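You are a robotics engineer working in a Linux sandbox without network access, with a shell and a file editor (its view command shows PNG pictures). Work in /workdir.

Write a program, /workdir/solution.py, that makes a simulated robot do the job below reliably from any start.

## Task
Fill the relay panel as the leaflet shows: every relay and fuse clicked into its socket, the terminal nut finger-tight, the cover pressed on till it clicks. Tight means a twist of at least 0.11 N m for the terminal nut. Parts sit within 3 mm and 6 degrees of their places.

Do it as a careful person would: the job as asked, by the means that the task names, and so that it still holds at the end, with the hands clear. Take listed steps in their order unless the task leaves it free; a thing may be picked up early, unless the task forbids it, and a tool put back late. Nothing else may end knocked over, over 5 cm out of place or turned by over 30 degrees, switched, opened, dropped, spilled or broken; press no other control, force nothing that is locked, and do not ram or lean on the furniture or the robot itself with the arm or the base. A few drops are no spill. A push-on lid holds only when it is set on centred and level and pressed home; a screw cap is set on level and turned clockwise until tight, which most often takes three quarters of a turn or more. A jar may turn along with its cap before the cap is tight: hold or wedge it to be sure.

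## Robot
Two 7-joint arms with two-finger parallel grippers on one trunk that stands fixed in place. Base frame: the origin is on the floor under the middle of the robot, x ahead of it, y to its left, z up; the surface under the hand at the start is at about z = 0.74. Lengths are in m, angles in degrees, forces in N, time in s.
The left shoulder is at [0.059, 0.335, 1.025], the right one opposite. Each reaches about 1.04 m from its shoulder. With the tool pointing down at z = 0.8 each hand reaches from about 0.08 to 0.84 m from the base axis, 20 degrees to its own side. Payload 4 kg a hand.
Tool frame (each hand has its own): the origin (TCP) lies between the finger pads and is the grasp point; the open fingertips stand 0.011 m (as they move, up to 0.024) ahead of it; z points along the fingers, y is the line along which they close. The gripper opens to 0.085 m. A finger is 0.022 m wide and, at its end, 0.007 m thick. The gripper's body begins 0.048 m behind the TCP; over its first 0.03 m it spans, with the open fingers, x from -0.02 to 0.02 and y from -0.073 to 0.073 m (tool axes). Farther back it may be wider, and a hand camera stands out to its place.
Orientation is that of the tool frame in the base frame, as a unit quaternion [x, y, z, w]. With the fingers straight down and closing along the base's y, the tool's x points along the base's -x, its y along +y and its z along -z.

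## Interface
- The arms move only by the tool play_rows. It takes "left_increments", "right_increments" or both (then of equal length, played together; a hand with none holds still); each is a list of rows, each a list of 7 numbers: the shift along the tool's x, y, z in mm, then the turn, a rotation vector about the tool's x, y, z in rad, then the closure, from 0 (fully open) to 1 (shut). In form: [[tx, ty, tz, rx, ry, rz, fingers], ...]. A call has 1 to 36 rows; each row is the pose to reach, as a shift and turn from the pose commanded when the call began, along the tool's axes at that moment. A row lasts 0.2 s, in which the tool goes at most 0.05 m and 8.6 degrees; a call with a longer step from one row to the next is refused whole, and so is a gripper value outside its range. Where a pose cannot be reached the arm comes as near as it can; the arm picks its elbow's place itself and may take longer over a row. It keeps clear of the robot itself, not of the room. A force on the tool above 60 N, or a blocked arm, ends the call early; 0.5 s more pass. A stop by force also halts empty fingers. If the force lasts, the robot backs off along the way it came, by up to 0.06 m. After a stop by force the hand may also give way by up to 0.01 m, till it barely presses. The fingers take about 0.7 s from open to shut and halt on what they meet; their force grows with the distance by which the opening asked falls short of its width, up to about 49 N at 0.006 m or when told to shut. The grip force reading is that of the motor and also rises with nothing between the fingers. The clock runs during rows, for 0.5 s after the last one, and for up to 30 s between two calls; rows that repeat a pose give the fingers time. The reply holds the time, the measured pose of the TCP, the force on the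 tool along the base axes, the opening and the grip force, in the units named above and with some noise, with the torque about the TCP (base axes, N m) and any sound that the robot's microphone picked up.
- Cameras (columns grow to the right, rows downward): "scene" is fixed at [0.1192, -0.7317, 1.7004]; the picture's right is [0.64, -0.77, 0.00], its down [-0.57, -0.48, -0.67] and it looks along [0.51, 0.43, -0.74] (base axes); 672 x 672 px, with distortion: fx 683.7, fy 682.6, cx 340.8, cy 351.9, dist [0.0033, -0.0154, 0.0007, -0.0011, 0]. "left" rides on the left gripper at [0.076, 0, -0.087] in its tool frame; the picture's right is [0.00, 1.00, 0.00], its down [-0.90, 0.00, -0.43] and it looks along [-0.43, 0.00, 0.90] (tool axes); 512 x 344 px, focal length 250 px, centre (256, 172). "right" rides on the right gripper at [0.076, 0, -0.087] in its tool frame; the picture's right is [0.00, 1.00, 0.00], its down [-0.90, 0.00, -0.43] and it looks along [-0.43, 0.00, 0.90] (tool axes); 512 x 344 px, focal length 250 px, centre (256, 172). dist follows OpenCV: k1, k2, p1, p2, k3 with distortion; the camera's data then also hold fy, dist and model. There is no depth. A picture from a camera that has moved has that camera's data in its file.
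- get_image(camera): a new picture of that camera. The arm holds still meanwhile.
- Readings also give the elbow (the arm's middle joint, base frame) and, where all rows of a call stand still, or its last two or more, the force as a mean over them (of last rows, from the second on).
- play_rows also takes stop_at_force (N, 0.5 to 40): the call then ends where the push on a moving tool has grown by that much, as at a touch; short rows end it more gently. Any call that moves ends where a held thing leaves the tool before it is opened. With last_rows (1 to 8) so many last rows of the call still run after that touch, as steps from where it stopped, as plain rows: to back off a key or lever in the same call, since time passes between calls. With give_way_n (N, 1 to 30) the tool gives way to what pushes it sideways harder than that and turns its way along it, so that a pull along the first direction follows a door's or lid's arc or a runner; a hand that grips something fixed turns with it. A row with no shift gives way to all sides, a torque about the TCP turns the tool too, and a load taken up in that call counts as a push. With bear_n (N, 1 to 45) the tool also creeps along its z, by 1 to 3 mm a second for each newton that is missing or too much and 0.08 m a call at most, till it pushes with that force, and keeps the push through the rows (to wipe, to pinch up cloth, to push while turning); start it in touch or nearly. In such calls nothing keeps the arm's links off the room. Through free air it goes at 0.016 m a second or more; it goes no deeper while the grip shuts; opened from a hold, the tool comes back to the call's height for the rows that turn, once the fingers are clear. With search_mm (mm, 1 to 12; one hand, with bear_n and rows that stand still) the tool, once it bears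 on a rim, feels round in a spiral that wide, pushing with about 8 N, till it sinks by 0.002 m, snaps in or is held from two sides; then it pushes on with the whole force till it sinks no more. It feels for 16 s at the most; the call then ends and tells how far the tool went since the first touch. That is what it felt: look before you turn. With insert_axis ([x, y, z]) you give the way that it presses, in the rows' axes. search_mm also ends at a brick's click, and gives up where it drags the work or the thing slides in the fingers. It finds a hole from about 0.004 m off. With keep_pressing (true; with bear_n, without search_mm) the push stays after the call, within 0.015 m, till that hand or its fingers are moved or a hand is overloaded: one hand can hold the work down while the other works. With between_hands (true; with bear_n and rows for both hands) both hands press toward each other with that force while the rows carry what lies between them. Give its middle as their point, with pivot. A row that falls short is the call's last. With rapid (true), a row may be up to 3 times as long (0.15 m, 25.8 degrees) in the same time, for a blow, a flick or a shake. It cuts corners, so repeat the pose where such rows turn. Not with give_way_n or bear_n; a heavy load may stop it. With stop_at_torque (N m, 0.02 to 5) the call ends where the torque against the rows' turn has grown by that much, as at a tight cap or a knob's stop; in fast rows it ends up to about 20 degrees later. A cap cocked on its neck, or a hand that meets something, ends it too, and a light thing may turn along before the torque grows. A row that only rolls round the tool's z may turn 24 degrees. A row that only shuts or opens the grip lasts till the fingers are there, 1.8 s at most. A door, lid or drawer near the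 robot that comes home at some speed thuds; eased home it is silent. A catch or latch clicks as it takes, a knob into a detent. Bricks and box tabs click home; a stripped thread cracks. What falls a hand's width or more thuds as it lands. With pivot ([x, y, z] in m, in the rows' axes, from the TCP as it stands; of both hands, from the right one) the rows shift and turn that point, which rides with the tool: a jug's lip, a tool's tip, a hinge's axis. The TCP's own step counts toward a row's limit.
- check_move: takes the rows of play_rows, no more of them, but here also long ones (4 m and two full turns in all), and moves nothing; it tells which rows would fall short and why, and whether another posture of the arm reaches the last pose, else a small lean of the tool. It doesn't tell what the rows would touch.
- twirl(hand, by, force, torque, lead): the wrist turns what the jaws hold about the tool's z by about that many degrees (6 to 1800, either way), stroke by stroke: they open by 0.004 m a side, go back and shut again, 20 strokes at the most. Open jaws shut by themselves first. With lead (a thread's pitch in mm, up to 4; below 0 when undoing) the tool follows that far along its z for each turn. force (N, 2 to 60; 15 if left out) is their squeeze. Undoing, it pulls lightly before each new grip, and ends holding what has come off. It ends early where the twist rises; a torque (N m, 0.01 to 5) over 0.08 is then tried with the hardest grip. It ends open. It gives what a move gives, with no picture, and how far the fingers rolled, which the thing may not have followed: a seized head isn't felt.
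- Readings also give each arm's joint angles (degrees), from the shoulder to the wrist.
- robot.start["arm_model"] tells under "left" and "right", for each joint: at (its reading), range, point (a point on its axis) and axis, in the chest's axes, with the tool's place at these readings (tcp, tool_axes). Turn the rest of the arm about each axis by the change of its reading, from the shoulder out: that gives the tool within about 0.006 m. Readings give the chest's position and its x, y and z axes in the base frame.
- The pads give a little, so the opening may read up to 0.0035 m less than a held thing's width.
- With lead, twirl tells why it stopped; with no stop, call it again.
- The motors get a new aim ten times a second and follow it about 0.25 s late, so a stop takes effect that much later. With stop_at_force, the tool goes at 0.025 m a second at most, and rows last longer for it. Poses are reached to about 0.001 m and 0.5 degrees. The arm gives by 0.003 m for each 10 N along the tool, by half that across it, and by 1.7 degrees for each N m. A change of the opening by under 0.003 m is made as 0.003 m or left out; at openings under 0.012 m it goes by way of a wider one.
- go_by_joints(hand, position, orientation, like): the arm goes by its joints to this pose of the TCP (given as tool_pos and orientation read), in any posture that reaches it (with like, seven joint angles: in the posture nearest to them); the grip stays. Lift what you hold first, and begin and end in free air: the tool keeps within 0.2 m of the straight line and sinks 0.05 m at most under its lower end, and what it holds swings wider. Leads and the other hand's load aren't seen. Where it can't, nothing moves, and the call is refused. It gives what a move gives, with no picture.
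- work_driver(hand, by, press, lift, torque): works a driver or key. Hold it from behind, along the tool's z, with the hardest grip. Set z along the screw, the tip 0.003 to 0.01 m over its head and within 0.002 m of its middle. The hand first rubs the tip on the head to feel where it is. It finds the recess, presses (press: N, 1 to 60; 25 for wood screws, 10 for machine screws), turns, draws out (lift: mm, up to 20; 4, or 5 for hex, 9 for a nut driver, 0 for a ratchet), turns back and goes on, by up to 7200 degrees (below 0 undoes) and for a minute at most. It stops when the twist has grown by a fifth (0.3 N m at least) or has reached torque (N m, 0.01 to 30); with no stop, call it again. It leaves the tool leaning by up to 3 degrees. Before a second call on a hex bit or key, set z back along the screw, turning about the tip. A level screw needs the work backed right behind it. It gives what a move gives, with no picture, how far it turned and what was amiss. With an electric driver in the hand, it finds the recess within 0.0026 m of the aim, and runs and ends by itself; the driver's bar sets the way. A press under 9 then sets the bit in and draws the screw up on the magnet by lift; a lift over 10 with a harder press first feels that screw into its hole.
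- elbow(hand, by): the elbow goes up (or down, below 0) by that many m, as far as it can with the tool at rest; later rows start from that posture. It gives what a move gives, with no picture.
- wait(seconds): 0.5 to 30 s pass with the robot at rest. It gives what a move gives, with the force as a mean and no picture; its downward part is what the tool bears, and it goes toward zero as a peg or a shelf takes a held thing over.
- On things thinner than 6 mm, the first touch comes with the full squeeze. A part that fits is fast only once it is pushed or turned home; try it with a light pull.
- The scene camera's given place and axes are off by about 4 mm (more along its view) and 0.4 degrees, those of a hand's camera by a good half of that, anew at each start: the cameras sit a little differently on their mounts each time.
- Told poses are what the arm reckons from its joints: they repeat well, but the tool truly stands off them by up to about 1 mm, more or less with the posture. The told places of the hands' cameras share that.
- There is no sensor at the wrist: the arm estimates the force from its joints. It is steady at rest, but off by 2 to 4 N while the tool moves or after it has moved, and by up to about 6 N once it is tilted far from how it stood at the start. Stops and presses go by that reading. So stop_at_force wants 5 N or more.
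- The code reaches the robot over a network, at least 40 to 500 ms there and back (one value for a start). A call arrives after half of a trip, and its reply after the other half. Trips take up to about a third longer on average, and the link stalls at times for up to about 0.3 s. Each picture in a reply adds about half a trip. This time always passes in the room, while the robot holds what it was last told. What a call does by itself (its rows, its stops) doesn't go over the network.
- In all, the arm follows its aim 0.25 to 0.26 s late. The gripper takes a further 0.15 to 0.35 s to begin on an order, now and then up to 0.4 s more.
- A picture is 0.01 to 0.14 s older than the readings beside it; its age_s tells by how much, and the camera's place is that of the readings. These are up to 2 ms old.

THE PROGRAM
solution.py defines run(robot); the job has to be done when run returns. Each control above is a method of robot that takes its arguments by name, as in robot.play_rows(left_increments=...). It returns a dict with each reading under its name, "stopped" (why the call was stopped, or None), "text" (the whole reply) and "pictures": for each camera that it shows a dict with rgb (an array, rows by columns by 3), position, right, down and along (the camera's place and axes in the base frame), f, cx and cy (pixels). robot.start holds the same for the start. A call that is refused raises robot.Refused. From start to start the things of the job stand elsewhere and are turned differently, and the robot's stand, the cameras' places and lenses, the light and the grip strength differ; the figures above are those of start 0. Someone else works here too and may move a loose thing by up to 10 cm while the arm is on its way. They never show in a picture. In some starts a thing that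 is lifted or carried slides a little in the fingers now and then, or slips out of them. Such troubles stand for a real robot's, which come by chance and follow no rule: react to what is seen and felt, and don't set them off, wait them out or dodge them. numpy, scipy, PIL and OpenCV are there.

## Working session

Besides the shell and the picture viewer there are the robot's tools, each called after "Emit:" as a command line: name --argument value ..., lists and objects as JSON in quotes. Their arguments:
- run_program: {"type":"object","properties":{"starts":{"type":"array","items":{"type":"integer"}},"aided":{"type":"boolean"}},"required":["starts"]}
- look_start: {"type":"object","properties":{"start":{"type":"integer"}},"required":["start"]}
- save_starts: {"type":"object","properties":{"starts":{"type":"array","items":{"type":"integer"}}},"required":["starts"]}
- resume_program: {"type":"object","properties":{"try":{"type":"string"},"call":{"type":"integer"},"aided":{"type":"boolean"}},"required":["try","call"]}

Start 0 reads:
clock: 0.0
left_tool_pos: [0.4844, 0.2463, 1.074]
left_orientation: [0.0, 1.0, 0.0, 0.0]
left_contact_force: [0.0, 0.0, 0.0]
left_wrist_torque: [0.0, 0.0, 0.0]
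left_gripper_width: 0.0852
left_grasp_force: 0.1
left_joint angles: [-5.6, 18.5, -23.6, 80.7, 7.3, 82.3, 162.1]
left_elbow: [0.1899, 0.349, 1.4251]
right_tool_pos: [0.4307, -0.162, 1.0543]
right_orientation: [0.001, 1.0, 0.0, 0.001]
right_contact_force: [0.0, 0.0, 0.0]
right_wrist_torque: [0.0, 0.0, 0.0]
right_gripper_width: 0.0852
right_grasp_force: 0.1
right_joint angles: [-7.5, 18.7, -43.8, 88.0, 13.2, 78.5, 142.5]
right_elbow: [0.189, -0.3541, 1.425]
chest position: [0.0001, -0.0, 1.025]
chest axes: [[1.0, 0.0, 0.0], [0.0, 1.0, 0.0], [0.0, 0.0, 1.0]]
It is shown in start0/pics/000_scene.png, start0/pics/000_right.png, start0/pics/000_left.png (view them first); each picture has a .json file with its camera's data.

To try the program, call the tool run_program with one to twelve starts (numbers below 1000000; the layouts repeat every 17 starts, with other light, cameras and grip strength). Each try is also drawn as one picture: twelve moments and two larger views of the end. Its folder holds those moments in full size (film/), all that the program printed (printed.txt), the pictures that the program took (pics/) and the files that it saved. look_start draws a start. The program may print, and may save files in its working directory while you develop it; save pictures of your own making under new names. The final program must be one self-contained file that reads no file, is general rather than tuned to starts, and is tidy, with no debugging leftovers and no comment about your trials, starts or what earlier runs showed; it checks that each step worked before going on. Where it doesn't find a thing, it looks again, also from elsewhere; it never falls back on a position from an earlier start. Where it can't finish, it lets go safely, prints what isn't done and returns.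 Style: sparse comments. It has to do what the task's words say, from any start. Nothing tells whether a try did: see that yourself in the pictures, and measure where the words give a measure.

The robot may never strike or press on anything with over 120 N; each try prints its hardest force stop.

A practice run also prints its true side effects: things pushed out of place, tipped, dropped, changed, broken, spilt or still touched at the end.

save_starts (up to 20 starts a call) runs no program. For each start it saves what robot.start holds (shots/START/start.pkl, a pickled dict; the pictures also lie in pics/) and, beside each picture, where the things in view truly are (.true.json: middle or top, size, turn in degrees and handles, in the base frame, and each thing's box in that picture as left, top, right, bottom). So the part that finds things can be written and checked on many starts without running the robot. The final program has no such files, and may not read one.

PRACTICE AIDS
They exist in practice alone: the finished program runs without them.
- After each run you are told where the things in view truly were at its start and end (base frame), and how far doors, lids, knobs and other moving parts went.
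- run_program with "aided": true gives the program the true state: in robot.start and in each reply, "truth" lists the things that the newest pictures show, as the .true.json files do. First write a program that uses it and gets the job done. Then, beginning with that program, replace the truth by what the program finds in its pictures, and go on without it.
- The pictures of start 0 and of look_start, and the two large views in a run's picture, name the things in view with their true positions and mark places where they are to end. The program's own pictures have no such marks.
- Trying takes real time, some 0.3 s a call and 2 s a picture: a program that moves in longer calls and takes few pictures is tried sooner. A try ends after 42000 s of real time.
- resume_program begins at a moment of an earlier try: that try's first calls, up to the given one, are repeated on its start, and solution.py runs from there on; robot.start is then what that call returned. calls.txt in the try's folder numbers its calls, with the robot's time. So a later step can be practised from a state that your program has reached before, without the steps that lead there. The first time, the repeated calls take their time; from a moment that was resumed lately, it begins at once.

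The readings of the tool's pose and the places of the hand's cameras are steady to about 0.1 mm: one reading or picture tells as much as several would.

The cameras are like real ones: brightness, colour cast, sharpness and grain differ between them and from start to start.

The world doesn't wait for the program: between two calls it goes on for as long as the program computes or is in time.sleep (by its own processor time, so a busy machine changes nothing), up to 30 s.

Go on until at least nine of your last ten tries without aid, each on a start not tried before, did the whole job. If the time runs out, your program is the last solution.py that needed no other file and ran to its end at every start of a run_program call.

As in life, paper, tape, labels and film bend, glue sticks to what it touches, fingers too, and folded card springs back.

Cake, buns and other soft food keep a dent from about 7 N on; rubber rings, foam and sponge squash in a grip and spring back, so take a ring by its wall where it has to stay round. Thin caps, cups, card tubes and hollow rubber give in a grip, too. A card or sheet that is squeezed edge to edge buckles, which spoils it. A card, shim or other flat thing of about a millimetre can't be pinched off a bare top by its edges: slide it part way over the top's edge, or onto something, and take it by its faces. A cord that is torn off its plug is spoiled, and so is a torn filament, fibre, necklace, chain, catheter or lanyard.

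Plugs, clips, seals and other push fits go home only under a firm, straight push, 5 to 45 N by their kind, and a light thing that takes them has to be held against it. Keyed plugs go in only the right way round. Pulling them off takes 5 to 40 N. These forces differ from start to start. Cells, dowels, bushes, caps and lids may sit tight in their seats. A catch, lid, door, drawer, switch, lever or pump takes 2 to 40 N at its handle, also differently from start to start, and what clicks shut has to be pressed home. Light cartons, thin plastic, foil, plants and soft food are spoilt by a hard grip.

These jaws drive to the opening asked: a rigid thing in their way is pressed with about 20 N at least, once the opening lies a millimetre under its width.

```bash
cd /workdir; ls -laR . | head -50; cat start0/pics/*.json; nproc; python3 -c "import cv2, scipy, numpy; print(cv2.__version__, scipy.__version__, numpy.__version__)"
```

```text
.:
total 16
drwxr-xr-x  4 agent agent 4096 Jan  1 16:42 .
drwxr-xr-x 22 root  root  4096 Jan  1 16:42 ..
drwxr-xr-x  2 agent agent 4096 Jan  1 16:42 pics
drwxr-xr-x  3 agent agent 4096 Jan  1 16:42 start0

./pics:
total 8
drwxr-xr-x 2 agent agent 4096 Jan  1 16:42 .
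drwxr-xr-x 4 agent agent 4096 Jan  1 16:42 ..

./start0:
total 12
drwxr-xr-x 3 agent agent 4096 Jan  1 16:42 .
drwxr-xr-x 4 agent agent 4096 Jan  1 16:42 ..
drwxr-xr-x 2 agent agent 4096 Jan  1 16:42 pics

./start0/pics:
total 1148
drwxr-xr-x 2 agent agent   4096 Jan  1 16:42 .
drwxr-xr-x 3 agent agent   4096 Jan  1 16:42 ..
-rw-r--r-- 1 agent agent    196 Jan  1  1970 000_left.json
-rw-r--r-- 1 agent agent 276436 Jan  1  1970 000_left.png
-rw-r--r-- 1 agent agent    195 Jan  1  1970 000_right.json
-rw-r--r-- 1 agent agent 278598 Jan  1  1970 000_right.png
-rw-r--r-- 1 agent agent    277 Jan  1  1970 000_scene.json
-rw-r--r-- 1 agent agent 592628 Jan  1  1970 000_scene.png
{"position": [0.4084, 0.246, 1.1601], "right": [-0.0002, 1.0, -0.0011], "down": [0.9024, 0.0006, 0.4309], "along": [0.4309, -0.0009, -0.9024], "f": 250.2, "cx": 256.0, "cy": 172.0, "age_s": 0.067}{"position": [0.3553, -0.1622, 1.1404], "right": [0.0027, 1.0, -0.0009], "down": [0.9019, -0.002, 0.432], "along": [0.432, -0.0021, -0.9019], "f": 250.2, "cx": 256.0, "cy": 172.0, "age_s": 0.072}{"position": [0.1192, -0.7317, 1.7004], "right": [0.6431, -0.7658, 0.0], "down": [-0.5692, -0.4781, -0.6689], "along": [0.5122, 0.4302, -0.7433], "f": 683.7, "cx": 340.8, "cy": 351.9, "fy": 682.6, "dist": [0.0033, -0.0154, 0.0007, -0.0011, 0], "model": "radial", "age_s": 0.07}2
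4.12.0 1.16.1 2.3.5
```

View /workdir/start0/pics/000_scene.png

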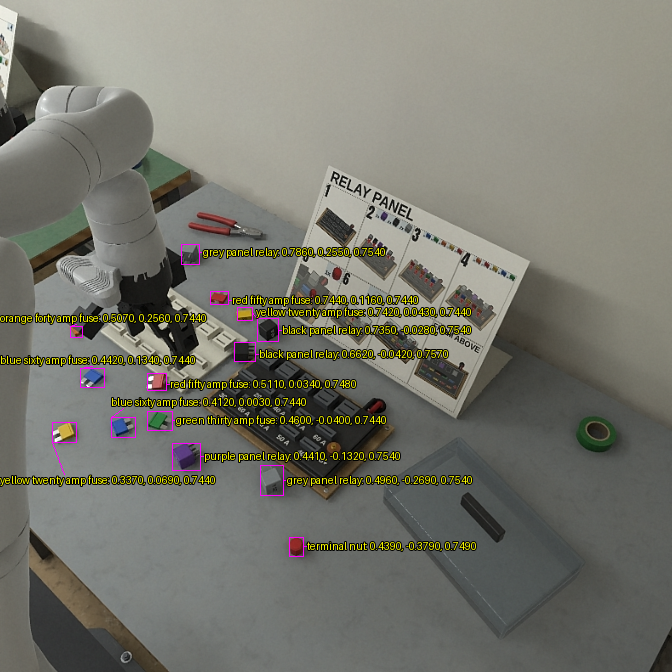

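View /workdir/start0/pics/000_right.png

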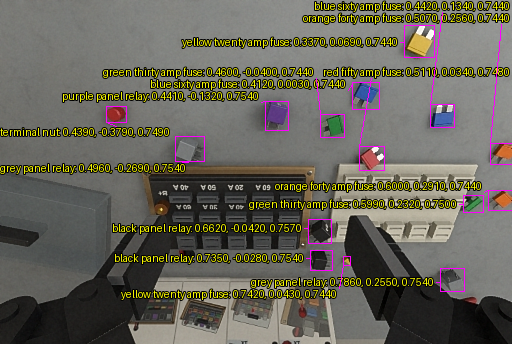

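View /workdir/start0/pics/000_left.png

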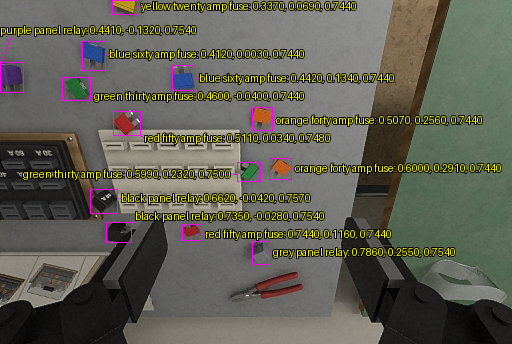

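Emit:
save_starts --starts '[0,1,2,3,4,5,6,7,8,9,10,11,12,13,14,15,16]'

```text
shots/0: start.pkl, pics/000_scene.true.json, pics/000_right.true.json, pics/000_left.true.json
shots/1: start.pkl, pics/000_scene.true.json, pics/000_right.true.json, pics/000_left.true.json
shots/2: start.pkl, pics/000_scene.true.json, pics/000_right.true.json, pics/000_left.true.json
shots/3: start.pkl, pics/000_scene.true.json, pics/000_right.true.json, pics/000_left.true.json
shots/4: start.pkl, pics/000_scene.true.json, pics/000_right.true.json, pics/000_left.true.json
shots/5: start.pkl, pics/000_scene.true.json, pics/000_right.true.json, pics/000_left.true.json
shots/6: start.pkl, pics/000_scene.true.json, pics/000_right.true.json, pics/000_left.true.json
shots/7: start.pkl, pics/000_scene.true.json, pics/000_right.true.json, pics/000_left.true.json
shots/8: start.pkl, pics/000_scene.true.json, pics/000_right.true.json, pics/000_left.true.json
shots/9: start.pkl, pics/000_scene.true.json, pics/000_right.true.json, pics/000_left.true.json
shots/10: start.pkl, pics/000_scene.true.json, pics/000_right.true.json, pics/000_left.true.json
shots/11: start.pkl, pics/000_scene.true.json, pics/000_right.true.json, pics/000_left.true.json
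shots/12: start.pkl, pics/000_scene.true.json, pics/000_right.true.json, pics/000_left.true.json
shots/13: start.pkl, pics/000_scene.true.json, pics/000_right.true.json, pics/000_left.true.json
shots/14: start.pkl, pics/000_scene.true.json, pics/000_right.true.json, pics/000_left.true.json
shots/15: start.pkl, pics/000_scene.true.json, pics/000_right.true.json, pics/000_left.true.json
shots/16: start.pkl, pics/000_scene.true.json, pics/000_right.true.json, pics/000_left.true.json
```

```bash
cd /workdir; ls shots/0 shots/0/pics; cat shots/0/pics/000_scene.true.json; python3 -c "
import pickle
d=pickle.load(open('shots/0/start.pkl','rb'))
for k,v in d.items():
    if k=='pictures':
        for c,p in v.items(): print(c,{a:(b if a!='rgb' else b.shape) for a,b in p.items()})
    else: print(k,v)
"
```

```text
shots/0:
pics
start.pkl

shots/0/pics:
000_left.json
000_left.png
000_left.true.json
000_right.json
000_right.png
000_right.true.json
000_scene.json
000_scene.png
000_scene.true.json
{"time_s": 0.0, "things": [{"name": "grey panel relay", "centre": [0.786, 0.255, 0.754], "size": [0.028, 0.028, 0.038], "yaw": -151.0, "tilt": 90, "foot_top_z": [0.74, 0.768], "box": [181, 244, 199, 264]}, {"name": "black panel relay", "centre": [0.662, -0.042, 0.757], "size": [0.028, 0.028, 0.038], "yaw": -90.0, "tilt": 81, "foot_top_z": [0.738, 0.776], "box": [234, 342, 255, 361]}, {"name": "purple panel relay", "centre": [0.441, -0.132, 0.754], "size": [0.028, 0.028, 0.038], "yaw": -14.0, "tilt": 90, "foot_top_z": [0.74, 0.768], "box": [172, 443, 200, 470]}, {"name": "black panel relay", "centre": [0.735, -0.028, 0.754], "size": [0.028, 0.028, 0.038], "yaw": 83.0, "tilt": 90, "foot_top_z": [0.74, 0.768], "box": [257, 318, 278, 341]}, {"name": "grey panel relay", "centre": [0.496, -0.269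, 0.754], "size": [0.028, 0.028, 0.038], "yaw": 67.0, "tilt": 90, "foot_top_z": [0.74, 0.768], "box": [260, 465, 283, 495]}, {"name": "green thirty amp fuse", "centre": [0.599, 0.232, 0.75], "size": [0.029, 0.009, 0.033], "yaw": 144.0, "tilt": 111, "foot_top_z": [0.74, 0.76]}, {"name": "blue sixty amp fuse", "centre": [0.412, 0.003, 0.744], "size": [0.029, 0.009, 0.033], "yaw": -109.0, "tilt": 87, "foot_top_z": [0.739, 0.749], "box": [111, 417, 135, 437]}, {"name": "yellow twenty amp fuse", "centre": [0.337, 0.069, 0.744], "size": [0.029, 0.009, 0.033], "yaw": 70.0, "tilt": 87, "foot_top_z": [0.739, 0.749], "box": [52, 422, 76, 442]}, {"name": "red fifty amp fuse", "centre": [0.744, 0.116, 0.744], "size": [0.029, 0.009, 0.033], "yaw": -66.0, "tilt": 87, "foot_top_z": [0.739, 0.749], "box": [210, 291, 228, 304]}, {"name": "orange forty amp fuse", "centre": [0.6, 0.291, 0.744], "size": [0.029, 0.009, 0.033], "yaw": -126.0, "tilt": 87, "foot_top_z": [0.739, 0.749]}, {"name": "red fifty amp fuse", "centre": [0.511, 0.034, 0.748], "size": [0.029, 0.009, 0.033], "yaw": 38.0, "tilt": 76, "foot_top_z": [0.736, 0.759], "box": [147, 373, 166, 390]}, {"name": "yellow twenty amp fuse", "centre": [0.742, 0.043, 0.744], "size": [0.029, 0.009, 0.033], "yaw": -41.0, "tilt": 87, "foot_top_z": [0.739, 0.749], "box": [237, 307, 252, 320]}, {"name": "orange forty amp fuse", "centre": [0.507, 0.256, 0.744], "size": [0.029, 0.009, 0.033], "yaw": -105.0, "tilt": 87, "foot_top_z": [0.739, 0.749], "box": [70, 326, 82, 337]}, {"name": "green thirty amp fuse", "centre": [0.46, -0.04, 0.744], "size": [0.029, 0.009, 0.033], "yaw": -160.0, "tilt": 87, "foot_top_z": [0.739, 0.749], "box": [147, 411, 172, 430]}, {"name": "blue sixty amp fuse", "centre": [0.442, 0.134, 0.744], "size": [0.029, 0.009, 0.033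], "yaw": 96.0, "tilt": 87, "foot_top_z": [0.739, 0.749], "box": [80, 368, 104, 387]}, {"name": "terminal nut", "centre": [0.439, -0.379, 0.749], "size": [0.022, 0.022, 0.019], "yaw": 174.0, "tilt": 0, "foot_top_z": [0.74, 0.759], "box": [289, 537, 303, 556]}]}stopped None
text clock: 0.0
left_tool_pos: [0.4844, 0.2463, 1.074]
left_orientation: [0.0, 1.0, 0.0, 0.0]
left_contact_force: [0.0, 0.0, 0.0]
left_wrist_torque: [0.0, 0.0, 0.0]
left_gripper_width: 0.0852
left_grasp_force: 0.1
left_joint angles: [-5.6, 18.5, -23.6, 80.7, 7.3, 82.3, 162.1]
left_elbow: [0.1899, 0.349, 1.4251]
right_tool_pos: [0.4307, -0.162, 1.0543]
right_orientation: [0.001, 1.0, 0.0, 0.001]
right_contact_force: [0.0, 0.0, 0.0]
right_wrist_torque: [0.0, 0.0, 0.0]
right_gripper_width: 0.0852
right_grasp_force: 0.1
right_joint angles: [-7.5, 18.7, -43.8, 88.0, 13.2, 78.5, 142.5]
right_elbow: [0.189, -0.3541, 1.425]
chest position: [0.0001, -0.0, 1.025]
chest axes: [[1.0, 0.0, 0.0], [0.0, 1.0, 0.0], [0.0, 0.0, 1.0]]
clock 0.0
left_tool_pos [0.4844, 0.2463, 1.074]
left_orientation [0.0, 1.0, 0.0, 0.0]
left_contact_force [0.0, 0.0, 0.0]
left_wrist_torque [0.0, 0.0, 0.0]
left_gripper_width 0.0852
left_grasp_force 0.1
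left_joint angles [-5.6, 18.5, -23.6, 80.7, 7.3, 82.3, 162.1]
left_elbow [0.1899, 0.349, 1.4251]
right_tool_pos [0.4307, -0.162, 1.0543]
right_orientation [0.001, 1.0, 0.0, 0.001]
right_contact_force [0.0, 0.0, 0.0]
right_wrist_torque [0.0, 0.0, 0.0]
right_gripper_width 0.0852
right_grasp_force 0.1
right_joint angles [-7.5, 18.7, -43.8, 88.0, 13.2, 78.5, 142.5]
right_elbow [0.189, -0.3541, 1.425]
chest position [0.0001, -0.0, 1.025]
chest axes [[1.0, 0.0, 0.0], [0.0, 1.0, 0.0], [0.0, 0.0, 1.0]]
scene {'position': array([ 0.1192, -0.7317,  1.7004]), 'right': array([ 0.6431, -0.7658,  0.    ]), 'down': array([-0.5692, -0.4781, -0.6689]), 'along': array([ 0.5122,  0.4302, -0.7433]), 'f': 683.7, 'cx': 340.8, 'cy': 351.9, 'fy': 682.6, 'dist': array([ 0.0033, -0.0154,  0.0007, -0.0011,  0.    ]), 'model': 'radial', 'age_s': 0.07, 'rgb': (672, 672, 3)}
right {'position': array([ 0.3553, -0.1622,  1.1404]), 'right': array([ 2.7e-03,  1.0e+00, -9.0e-04]), 'down': array([ 0.9019, -0.002 ,  0.432 ]), 'along': array([ 0.432 , -0.0021, -0.9019]), 'f': 250.2, 'cx': 256.0, 'cy': 172.0, 'age_s': 0.072, 'rgb': (344, 512, 3)}
left {'position': array([0.4084, 0.246 , 1.1601]), 'right': array([-2.0e-04,  1.0e+00, -1.1e-03]), 'down': array([9.024e-01, 6.000e-04, 4.309e-01]), 'along': array([ 4.309e-01, -9.000e-04, -9.024e-01]), 'f': 250.2, 'cx': 256.0, 'cy': 172.0, 'age_s': 0.067, 'rgb': (344, 512, 3)}
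arm_model {'left': {'at': [-5.6, 18.48, -23.61, 80.7, 7.33, 82.32, 162.09], 'range': [[-175.0, 175.0], [-126.0, 126.0], [-175.0, 175.0], [2.0, 145.0], [-175.0, 175.0], [-117.0, 117.0], [-175.0, 175.0]], 'point': [[0.06, 0.33, -0.1284], [0.0595, 0.3353, 0.0], [0.1252, 0.3482, 0.1995], [0.1897, 0.3487, 0.3999], [0.3845, 0.2791, 0.3729], [0.4843, 0.2467, 0.3588], [0.4843, 0.2464, 0.1913]], 'axis': [[0.0, 0.0, -1.0], [-0.0976, 0.9952, 0.0], [0.3155, 0.0309, 0.9484], [0.2886, 0.949, -0.1269], [0.9431, -0.3047, -0.1333], [0.3074, 0.9516, -0.0005], [0.0002, -0.0006, -1.0]], 'slides': [False, False, False, False, False, False, False], 'tcp': [0.4843, 0.2463, 0.0493], 'tool_axes': [[-1.0, -0.0002, -0.0002], [-0.0002, 1.0, -0.0006], [0.0002, -0.0006, -1.0]]}, 'right': {'at': [-7.51, 18.73, -43.76, 87.98, 13.16, 78.47, 142.52], 'range': [[-175.0, 175.0], [-126.0, 126.0], [-175.0, 175.0], [2.0, 145.0], [-175.0, 175.0], [-117.0, 117.0], [-175.0, 175.0]], 'point': [[0.06, -0.33, -0.1284], [0.0593, -0.3353, 0.0], [0.1254, -0.3505, 0.1992], [0.1889, -0.3542, 0.3999], [0.3478, -0.2252, 0.3599], [0.4302, -0.1621, 0.3389], [0.4304, -0.162, 0.1715]], 'axis': [[0.0, 0.0, 1.0], [0.1308, 0.9914, 0.0], [-0.3184, 0.042, -0.947], [-0.5549, 0.8017, 0.2221], [-0.7793, -0.5944, 0.1985], [-0.6066, 0.795, -0.001], [-0.0017, -0.0001, 1.0]], 'slides': [False, False, False, False, False, False, False], 'tcp': [0.4307, -0.1619, 0.0294], 'tool_axes': [[-1.0, 0.0024, -0.0017], [0.0024, 1.0, 0.0001], [0.0017, 0.0001, -1.0]]}}
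```

```bash
cd /workdir; mkdir -p v; python3 -c "
from PIL import Image
for g,rng in enumerate([range(0,4),range(4,8),range(8,12),range(12,16)]):
    W=Image.new('RGB',(1344,1344))
    for i,s in enumerate(rng):
        W.paste(Image.open(f'shots/{s}/pics/000_scene.png'),((i%2)*672,(i//2)*672))
    W.save(f'v/sc{g}.png')
im=Image.open('shots/0/pics/000_scene.png').crop((270,150,550,430)).resize((1120,1120),Image.BICUBIC); im.save('v/leaf.png')
"
```

```text
(no output)
```

View /workdir/v/sc0.png

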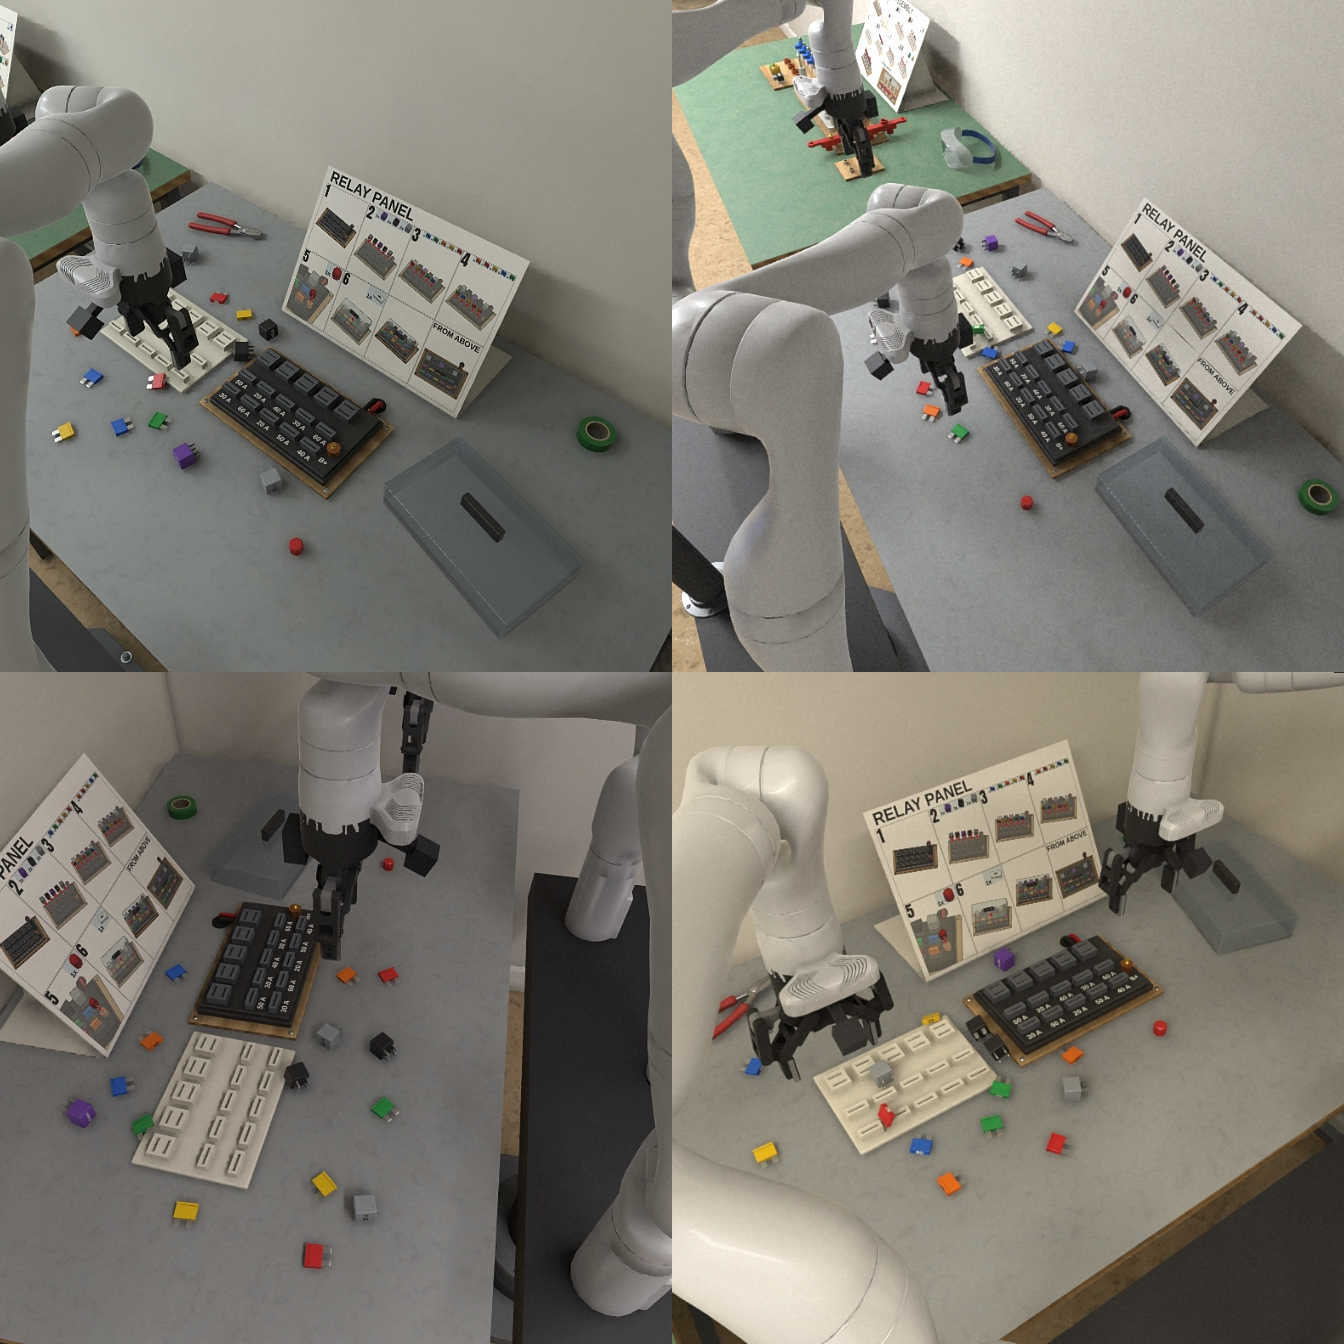

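View /workdir/v/leaf.png

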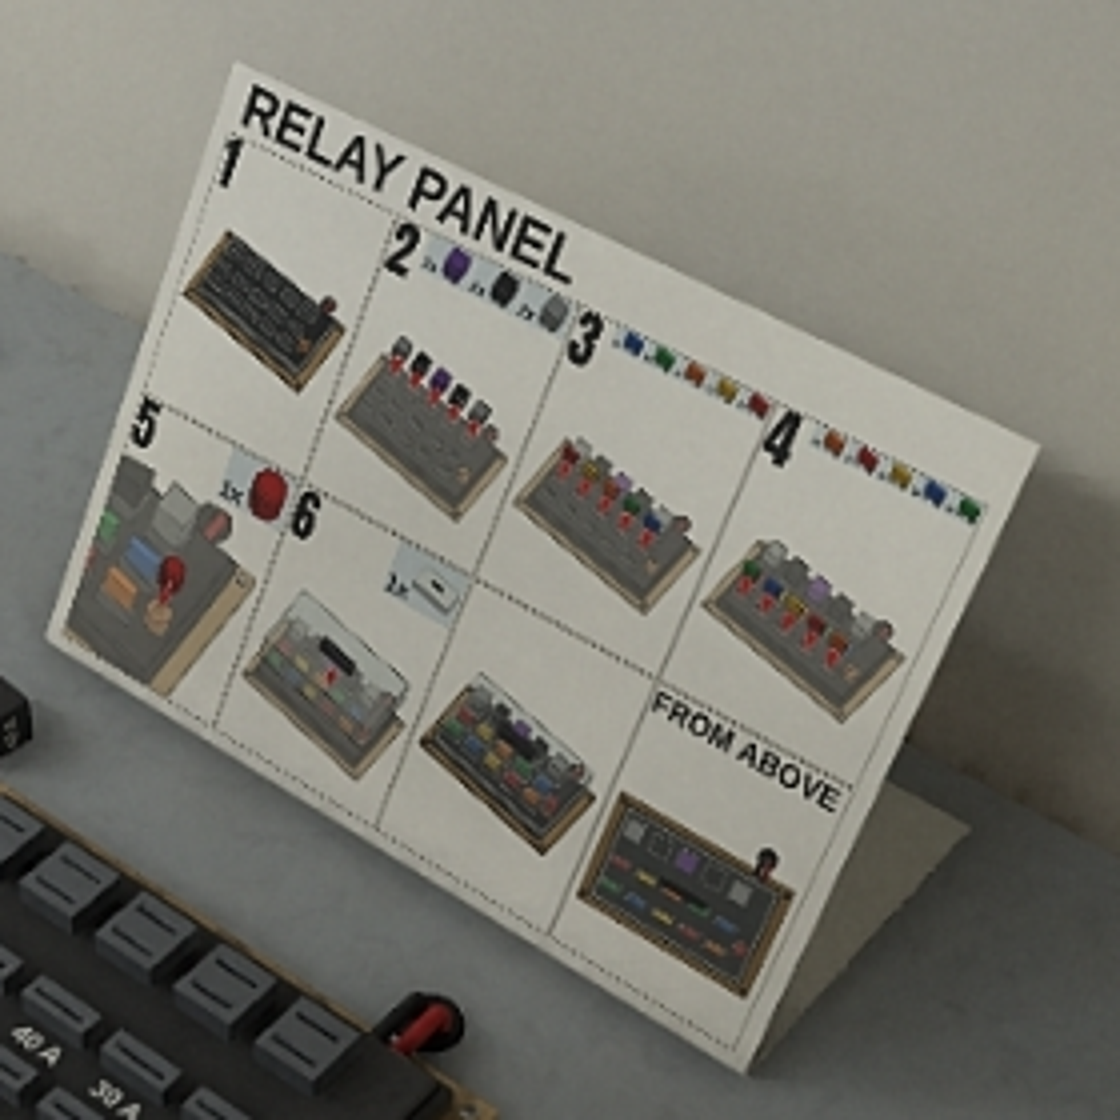

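View /workdir/v/sc1.png

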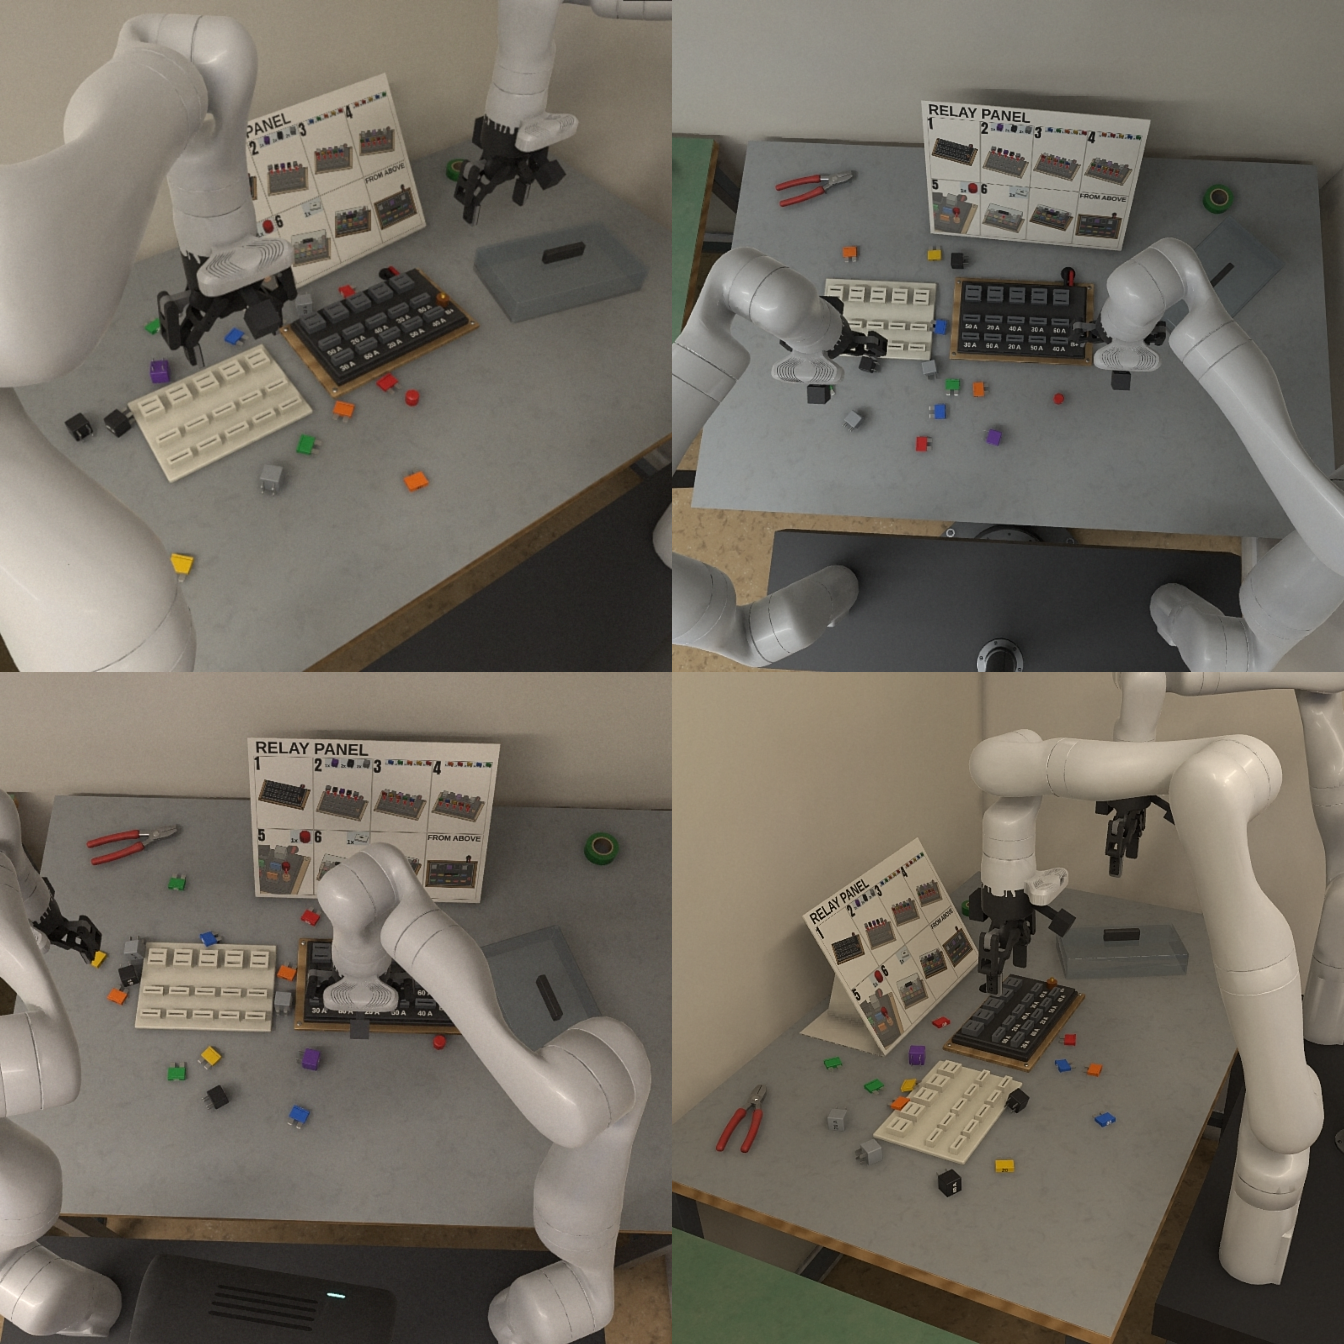

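View /workdir/v/sc2.png

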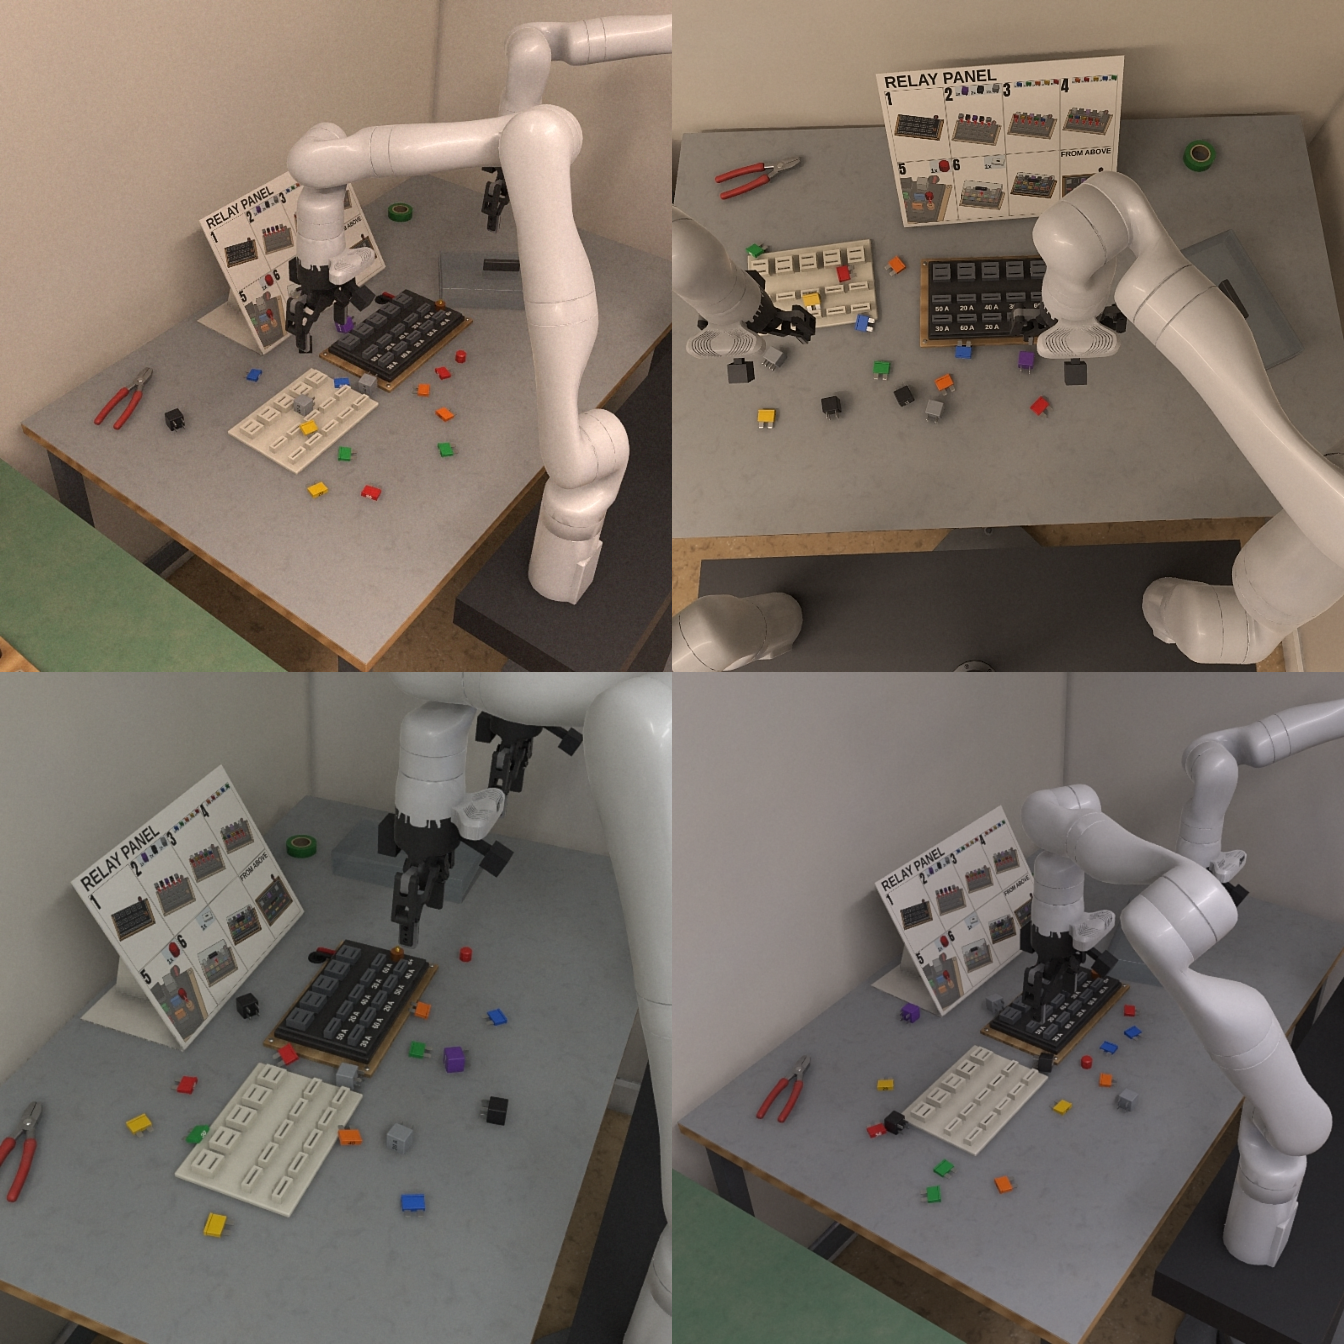

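View /workdir/v/sc3.png

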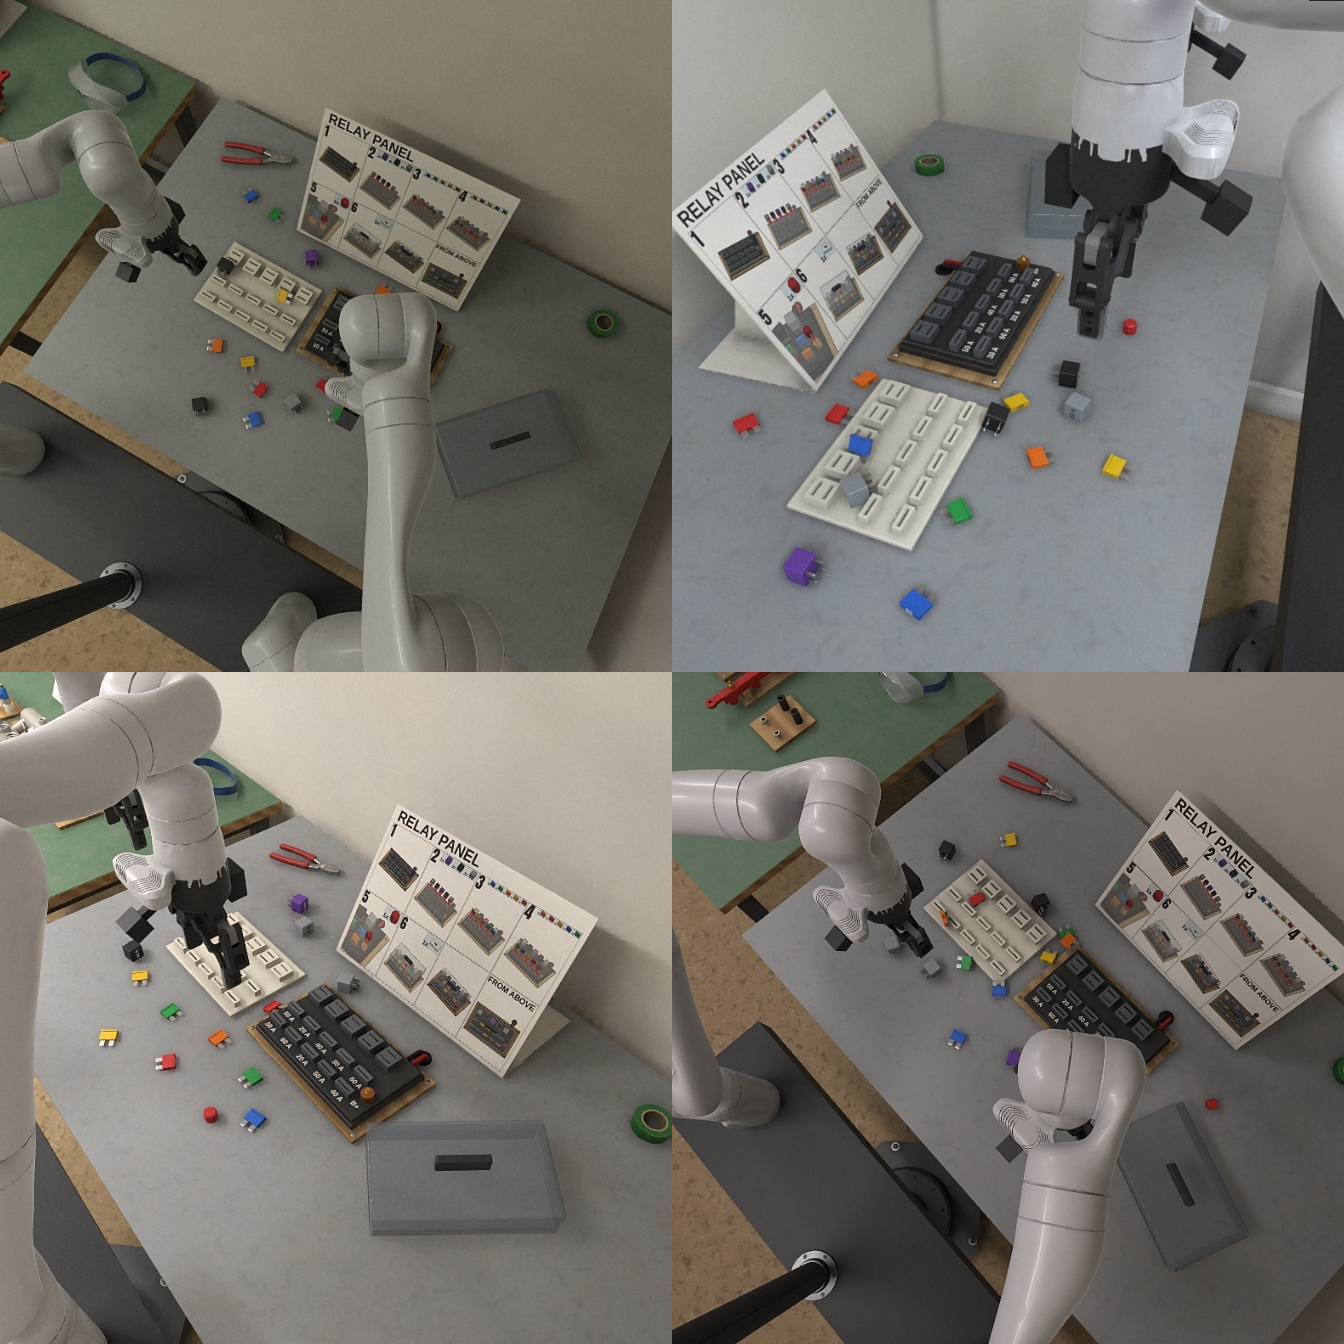

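```bash
cd /workdir; python3 -c "
import json,pickle
for s in range(17):
    T={}
    for c in ['scene','left','right']:
        for t in json.load(open(f'shots/{s}/pics/000_{c}.true.json'))['things']:
            T[(t['name'],tuple(t['centre']))]=t
    d=pickle.load(open(f'shots/{s}/start.pkl','rb'))
    print('start',s,len(T),d['left_tool_pos'],d['right_tool_pos'],d['chest position'],d['scene']['position'] if 'scene' in d else d['pictures']['scene']['position'])
    odd=[]
    for k,t in T.items():
        flat=(('fuse' in t['name'] and t['tilt'] in(86,87,88) and t['foot_top_z'][1]-t['foot_top_z'][0]<0.0115) or ('relay' in t['name'] and t['tilt']==90) or ('nut' in t['name'] and t['tilt']==0))
        if not flat: odd.append((t['name'][:6],t['name'][-5:],t['centre'],t['tilt'],t['foot_top_z']))
    for o in odd: print('     ',*o)
    import numpy as np
    C=np.array([t['centre'] for t in T.values()]); print('      range',C.min(0),C.max(0))
"
```

```text
start 0 16 [0.4844, 0.2463, 1.074] [0.4307, -0.162, 1.0543] [0.0001, -0.0, 1.025] [ 0.1192 -0.7317  1.7004]
      black  relay [0.662, -0.042, 0.757] 81 [0.738, 0.776]
      green   fuse [0.599, 0.232, 0.75] 111 [0.74, 0.76]
      red fi  fuse [0.511, 0.034, 0.748] 76 [0.736, 0.759]
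      range [ 0.337 -0.379  0.744] [0.786 0.291 0.757]
start 1 16 [0.4556, 0.5125, 1.0916] [0.3762, -0.0062, 1.0084] [0.0, 0.0001, 1.0246] [ 0.1974 -0.5296  1.7226]
      grey p relay [0.721, 0.063, 0.756] 97 [0.74, 0.773]
      blue s  fuse [0.578, 0.216, 0.749] 98 [0.74, 0.758]
      green   fuse [0.573, 0.268, 0.765] 5 [0.747, 0.783]
      range [ 0.383 -0.128  0.744] [0.759 0.57  0.765]
start 2 16 [0.4401, 0.1341, 1.0974] [0.4027, -0.222, 1.104] [-0.0, 0.0001, 1.025] [0.3318 0.6759 1.6084]
      black  relay [0.507, 0.121, 0.757] 81 [0.738, 0.776]
      green   fuse [0.705, 0.242, 0.751] 100 [0.74, 0.763]
      range [ 0.37  -0.423  0.744] [0.807 0.373 0.757]
start 3 16 [0.4636, 0.2834, 1.0403] [0.5069, -0.1987, 1.0163] [-0.0, 0.0002, 1.0248] [-0.0922  0.4167  1.6613]
      green   fuse [0.513, 0.038, 0.749] 98 [0.74, 0.758]
      yellow  fuse [0.7, 0.055, 0.749] 65 [0.735, 0.763]
      red fi  fuse [0.55, 0.217, 0.763] 29 [0.746, 0.78]
      range [ 0.38  -0.243  0.744] [0.772 0.382 0.763]
start 4 16 [0.4449, 0.1163, 1.0571] [0.5277, -0.3391, 1.0058] [-0.0001, -0.0003, 1.0248] [-0.0654  0.2999  1.617 ]
      purple relay [0.722, 0.152, 0.759] 180 [0.74, 0.777]
      range [ 0.343 -0.218  0.744] [0.875 0.298 0.759]
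start 5 16 [0.4745, 0.265, 1.0621] [0.5199, -0.1568, 1.0232] [0.0, -0.0, 1.0247] [ 0.2988 -0.0104  1.9758]
      blue s  fuse [0.598, 0.17, 0.747] 99 [0.74, 0.754]
      range [ 0.35  -0.092  0.744] [0.765 0.469 0.754]
start 6 16 [0.5118, 0.3617, 1.0532] [0.4545, -0.0709, 1.0404] [0.0001, -0.0001, 1.0248] [-0.0393 -0.0567  2.1565]
      blue s  fuse [0.705, 0.2, 0.749] 77 [0.737, 0.76]
      range [ 0.371 -0.214  0.744] [0.826 0.409 0.758]
start 7 16 [0.4784, 0.2582, 1.0753] [0.4362, -0.1446, 1.106] [0.0001, -0.0, 1.0248] [-0.0033  1.3347  1.7452]
      yellow  fuse [0.701, 0.174, 0.75] 106 [0.74, 0.76]
      orange  fuse [0.696, 0.232, 0.751] 85 [0.746, 0.757]
      range [ 0.361 -0.26   0.744] [0.866 0.376 0.758]
start 8 16 [0.5194, 0.3509, 1.0216] [0.4496, -0.0964, 1.0582] [0.0001, 0.0001, 1.0247] [-0.2596  1.2698  1.9258]
      grey p relay [0.57, 0.153, 0.757] 100 [0.74, 0.774]
      yellow  fuse [0.57, 0.33, 0.757] 62 [0.744, 0.771]
      range [ 0.353 -0.035  0.744] [0.782 0.465 0.762]
start 9 16 [0.4715, 0.2702, 1.0077] [0.4342, -0.1508, 1.0839] [0.0001, 0.0, 1.0247] [ 0.1577 -0.0701  1.9275]
      blue s  fuse [0.522, 0.009, 0.748] 103 [0.74, 0.756]
      yellow  fuse [0.623, 0.293, 0.757] 56 [0.744, 0.77]
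      green   fuse [0.743, 0.409, 0.748] 73 [0.736, 0.761]
      blue s  fuse [0.579, 0.194, 0.749] 80 [0.737, 0.761]
      range [ 0.403 -0.214  0.744] [0.743 0.409 0.757]
start 10 16 [0.4515, 0.0862, 1.0722] [0.4564, -0.2952, 1.0569] [0.0002, -0.0001, 1.0247] [0.1568 0.9769 1.6894]
      green   fuse [0.707, 0.247, 0.747] 66 [0.736, 0.758]
      red fi  fuse [0.665, 0.054, 0.748] 71 [0.735, 0.76]
      orange  fuse [0.519, -0.134, 0.748] 102 [0.74, 0.756]
      orange  fuse [0.512, 0.162, 0.749] 92 [0.74, 0.757]
      range [ 0.343 -0.307  0.744] [0.783 0.368 0.754]
start 11 16 [0.4363, 0.3244, 1.0538] [0.3743, -0.0323, 1.0083] [0.0, 0.0, 1.0249] [-0.1315  1.3185  1.9177]
      grey p relay [0.724, 0.06, 0.757] 100 [0.74, 0.774]
      range [ 0.367 -0.088  0.744] [0.856 0.532 0.757]
start 12 16 [0.5187, 0.1622, 1.0177] [0.4792, -0.256, 1.054] [-0.0, -0.0001, 1.0249] [ 0.2874 -0.2977  1.9456]
      yellow  fuse [0.624, 0.021, 0.76] 90 [0.748, 0.772]
      range [ 0.321 -0.326  0.744] [0.813 0.298 0.762]
start 13 16 [0.3984, 0.2301, 1.0987] [0.4453, -0.1148, 1.0829] [-0.0, -0.0, 1.0249] [0.2992 0.7059 1.4616]
      blue s  fuse [0.699, 0.22, 0.761] 36 [0.745, 0.777]
      range [ 0.384 -0.19   0.744] [0.87  0.388 0.762]
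start 14 16 [0.4956, 0.2227, 1.0494] [0.4369, -0.1445, 1.072] [0.0, -0.0001, 1.0248] [ 0.186  -0.721   1.6529]
      red fi  fuse [0.596, -0.006, 0.751] 113 [0.74, 0.763]
      blue s  fuse [0.605, 0.283, 0.749] 95 [0.74, 0.758]
      range [ 0.33  -0.178  0.744] [0.802 0.351 0.754]
start 15 16 [0.4682, 0.2758, 1.061] [0.4513, -0.0872, 1.1057] [0.0, -0.0001, 1.0247] [ 0.3634 -0.1002  1.8974]
      green   fuse [0.556, 0.267, 0.747] 76 [0.736, 0.758]
      orange  fuse [0.586, 0.36, 0.765] 1 [0.748, 0.781]
      yellow  fuse [0.697, 0.156, 0.748] 78 [0.737, 0.759]
      orange  fuse [0.748, 0.147, 0.752] 82 [0.745, 0.759]
      blue s  fuse [0.571, 0.176, 0.75] 109 [0.74, 0.76]
      range [ 0.437 -0.286  0.744] [0.818 0.481 0.765]
start 16 16 [0.4433, 0.1218, 1.0945] [0.4252, -0.175, 1.0863] [-0.0, 0.0, 1.0249] [0.3432 0.6883 1.4952]
      black  relay [0.618, 0.185, 0.767] 4 [0.748, 0.787]
      green   fuse [0.563, -0.017, 0.747] 100 [0.74, 0.755]
      yellow  fuse [0.658, 0.071, 0.748] 67 [0.736, 0.761]
      green   fuse [0.657, 0.043, 0.751] 90 [0.74, 0.763]
      range [ 0.376 -0.29   0.744] [0.805 0.274 0.767]
```

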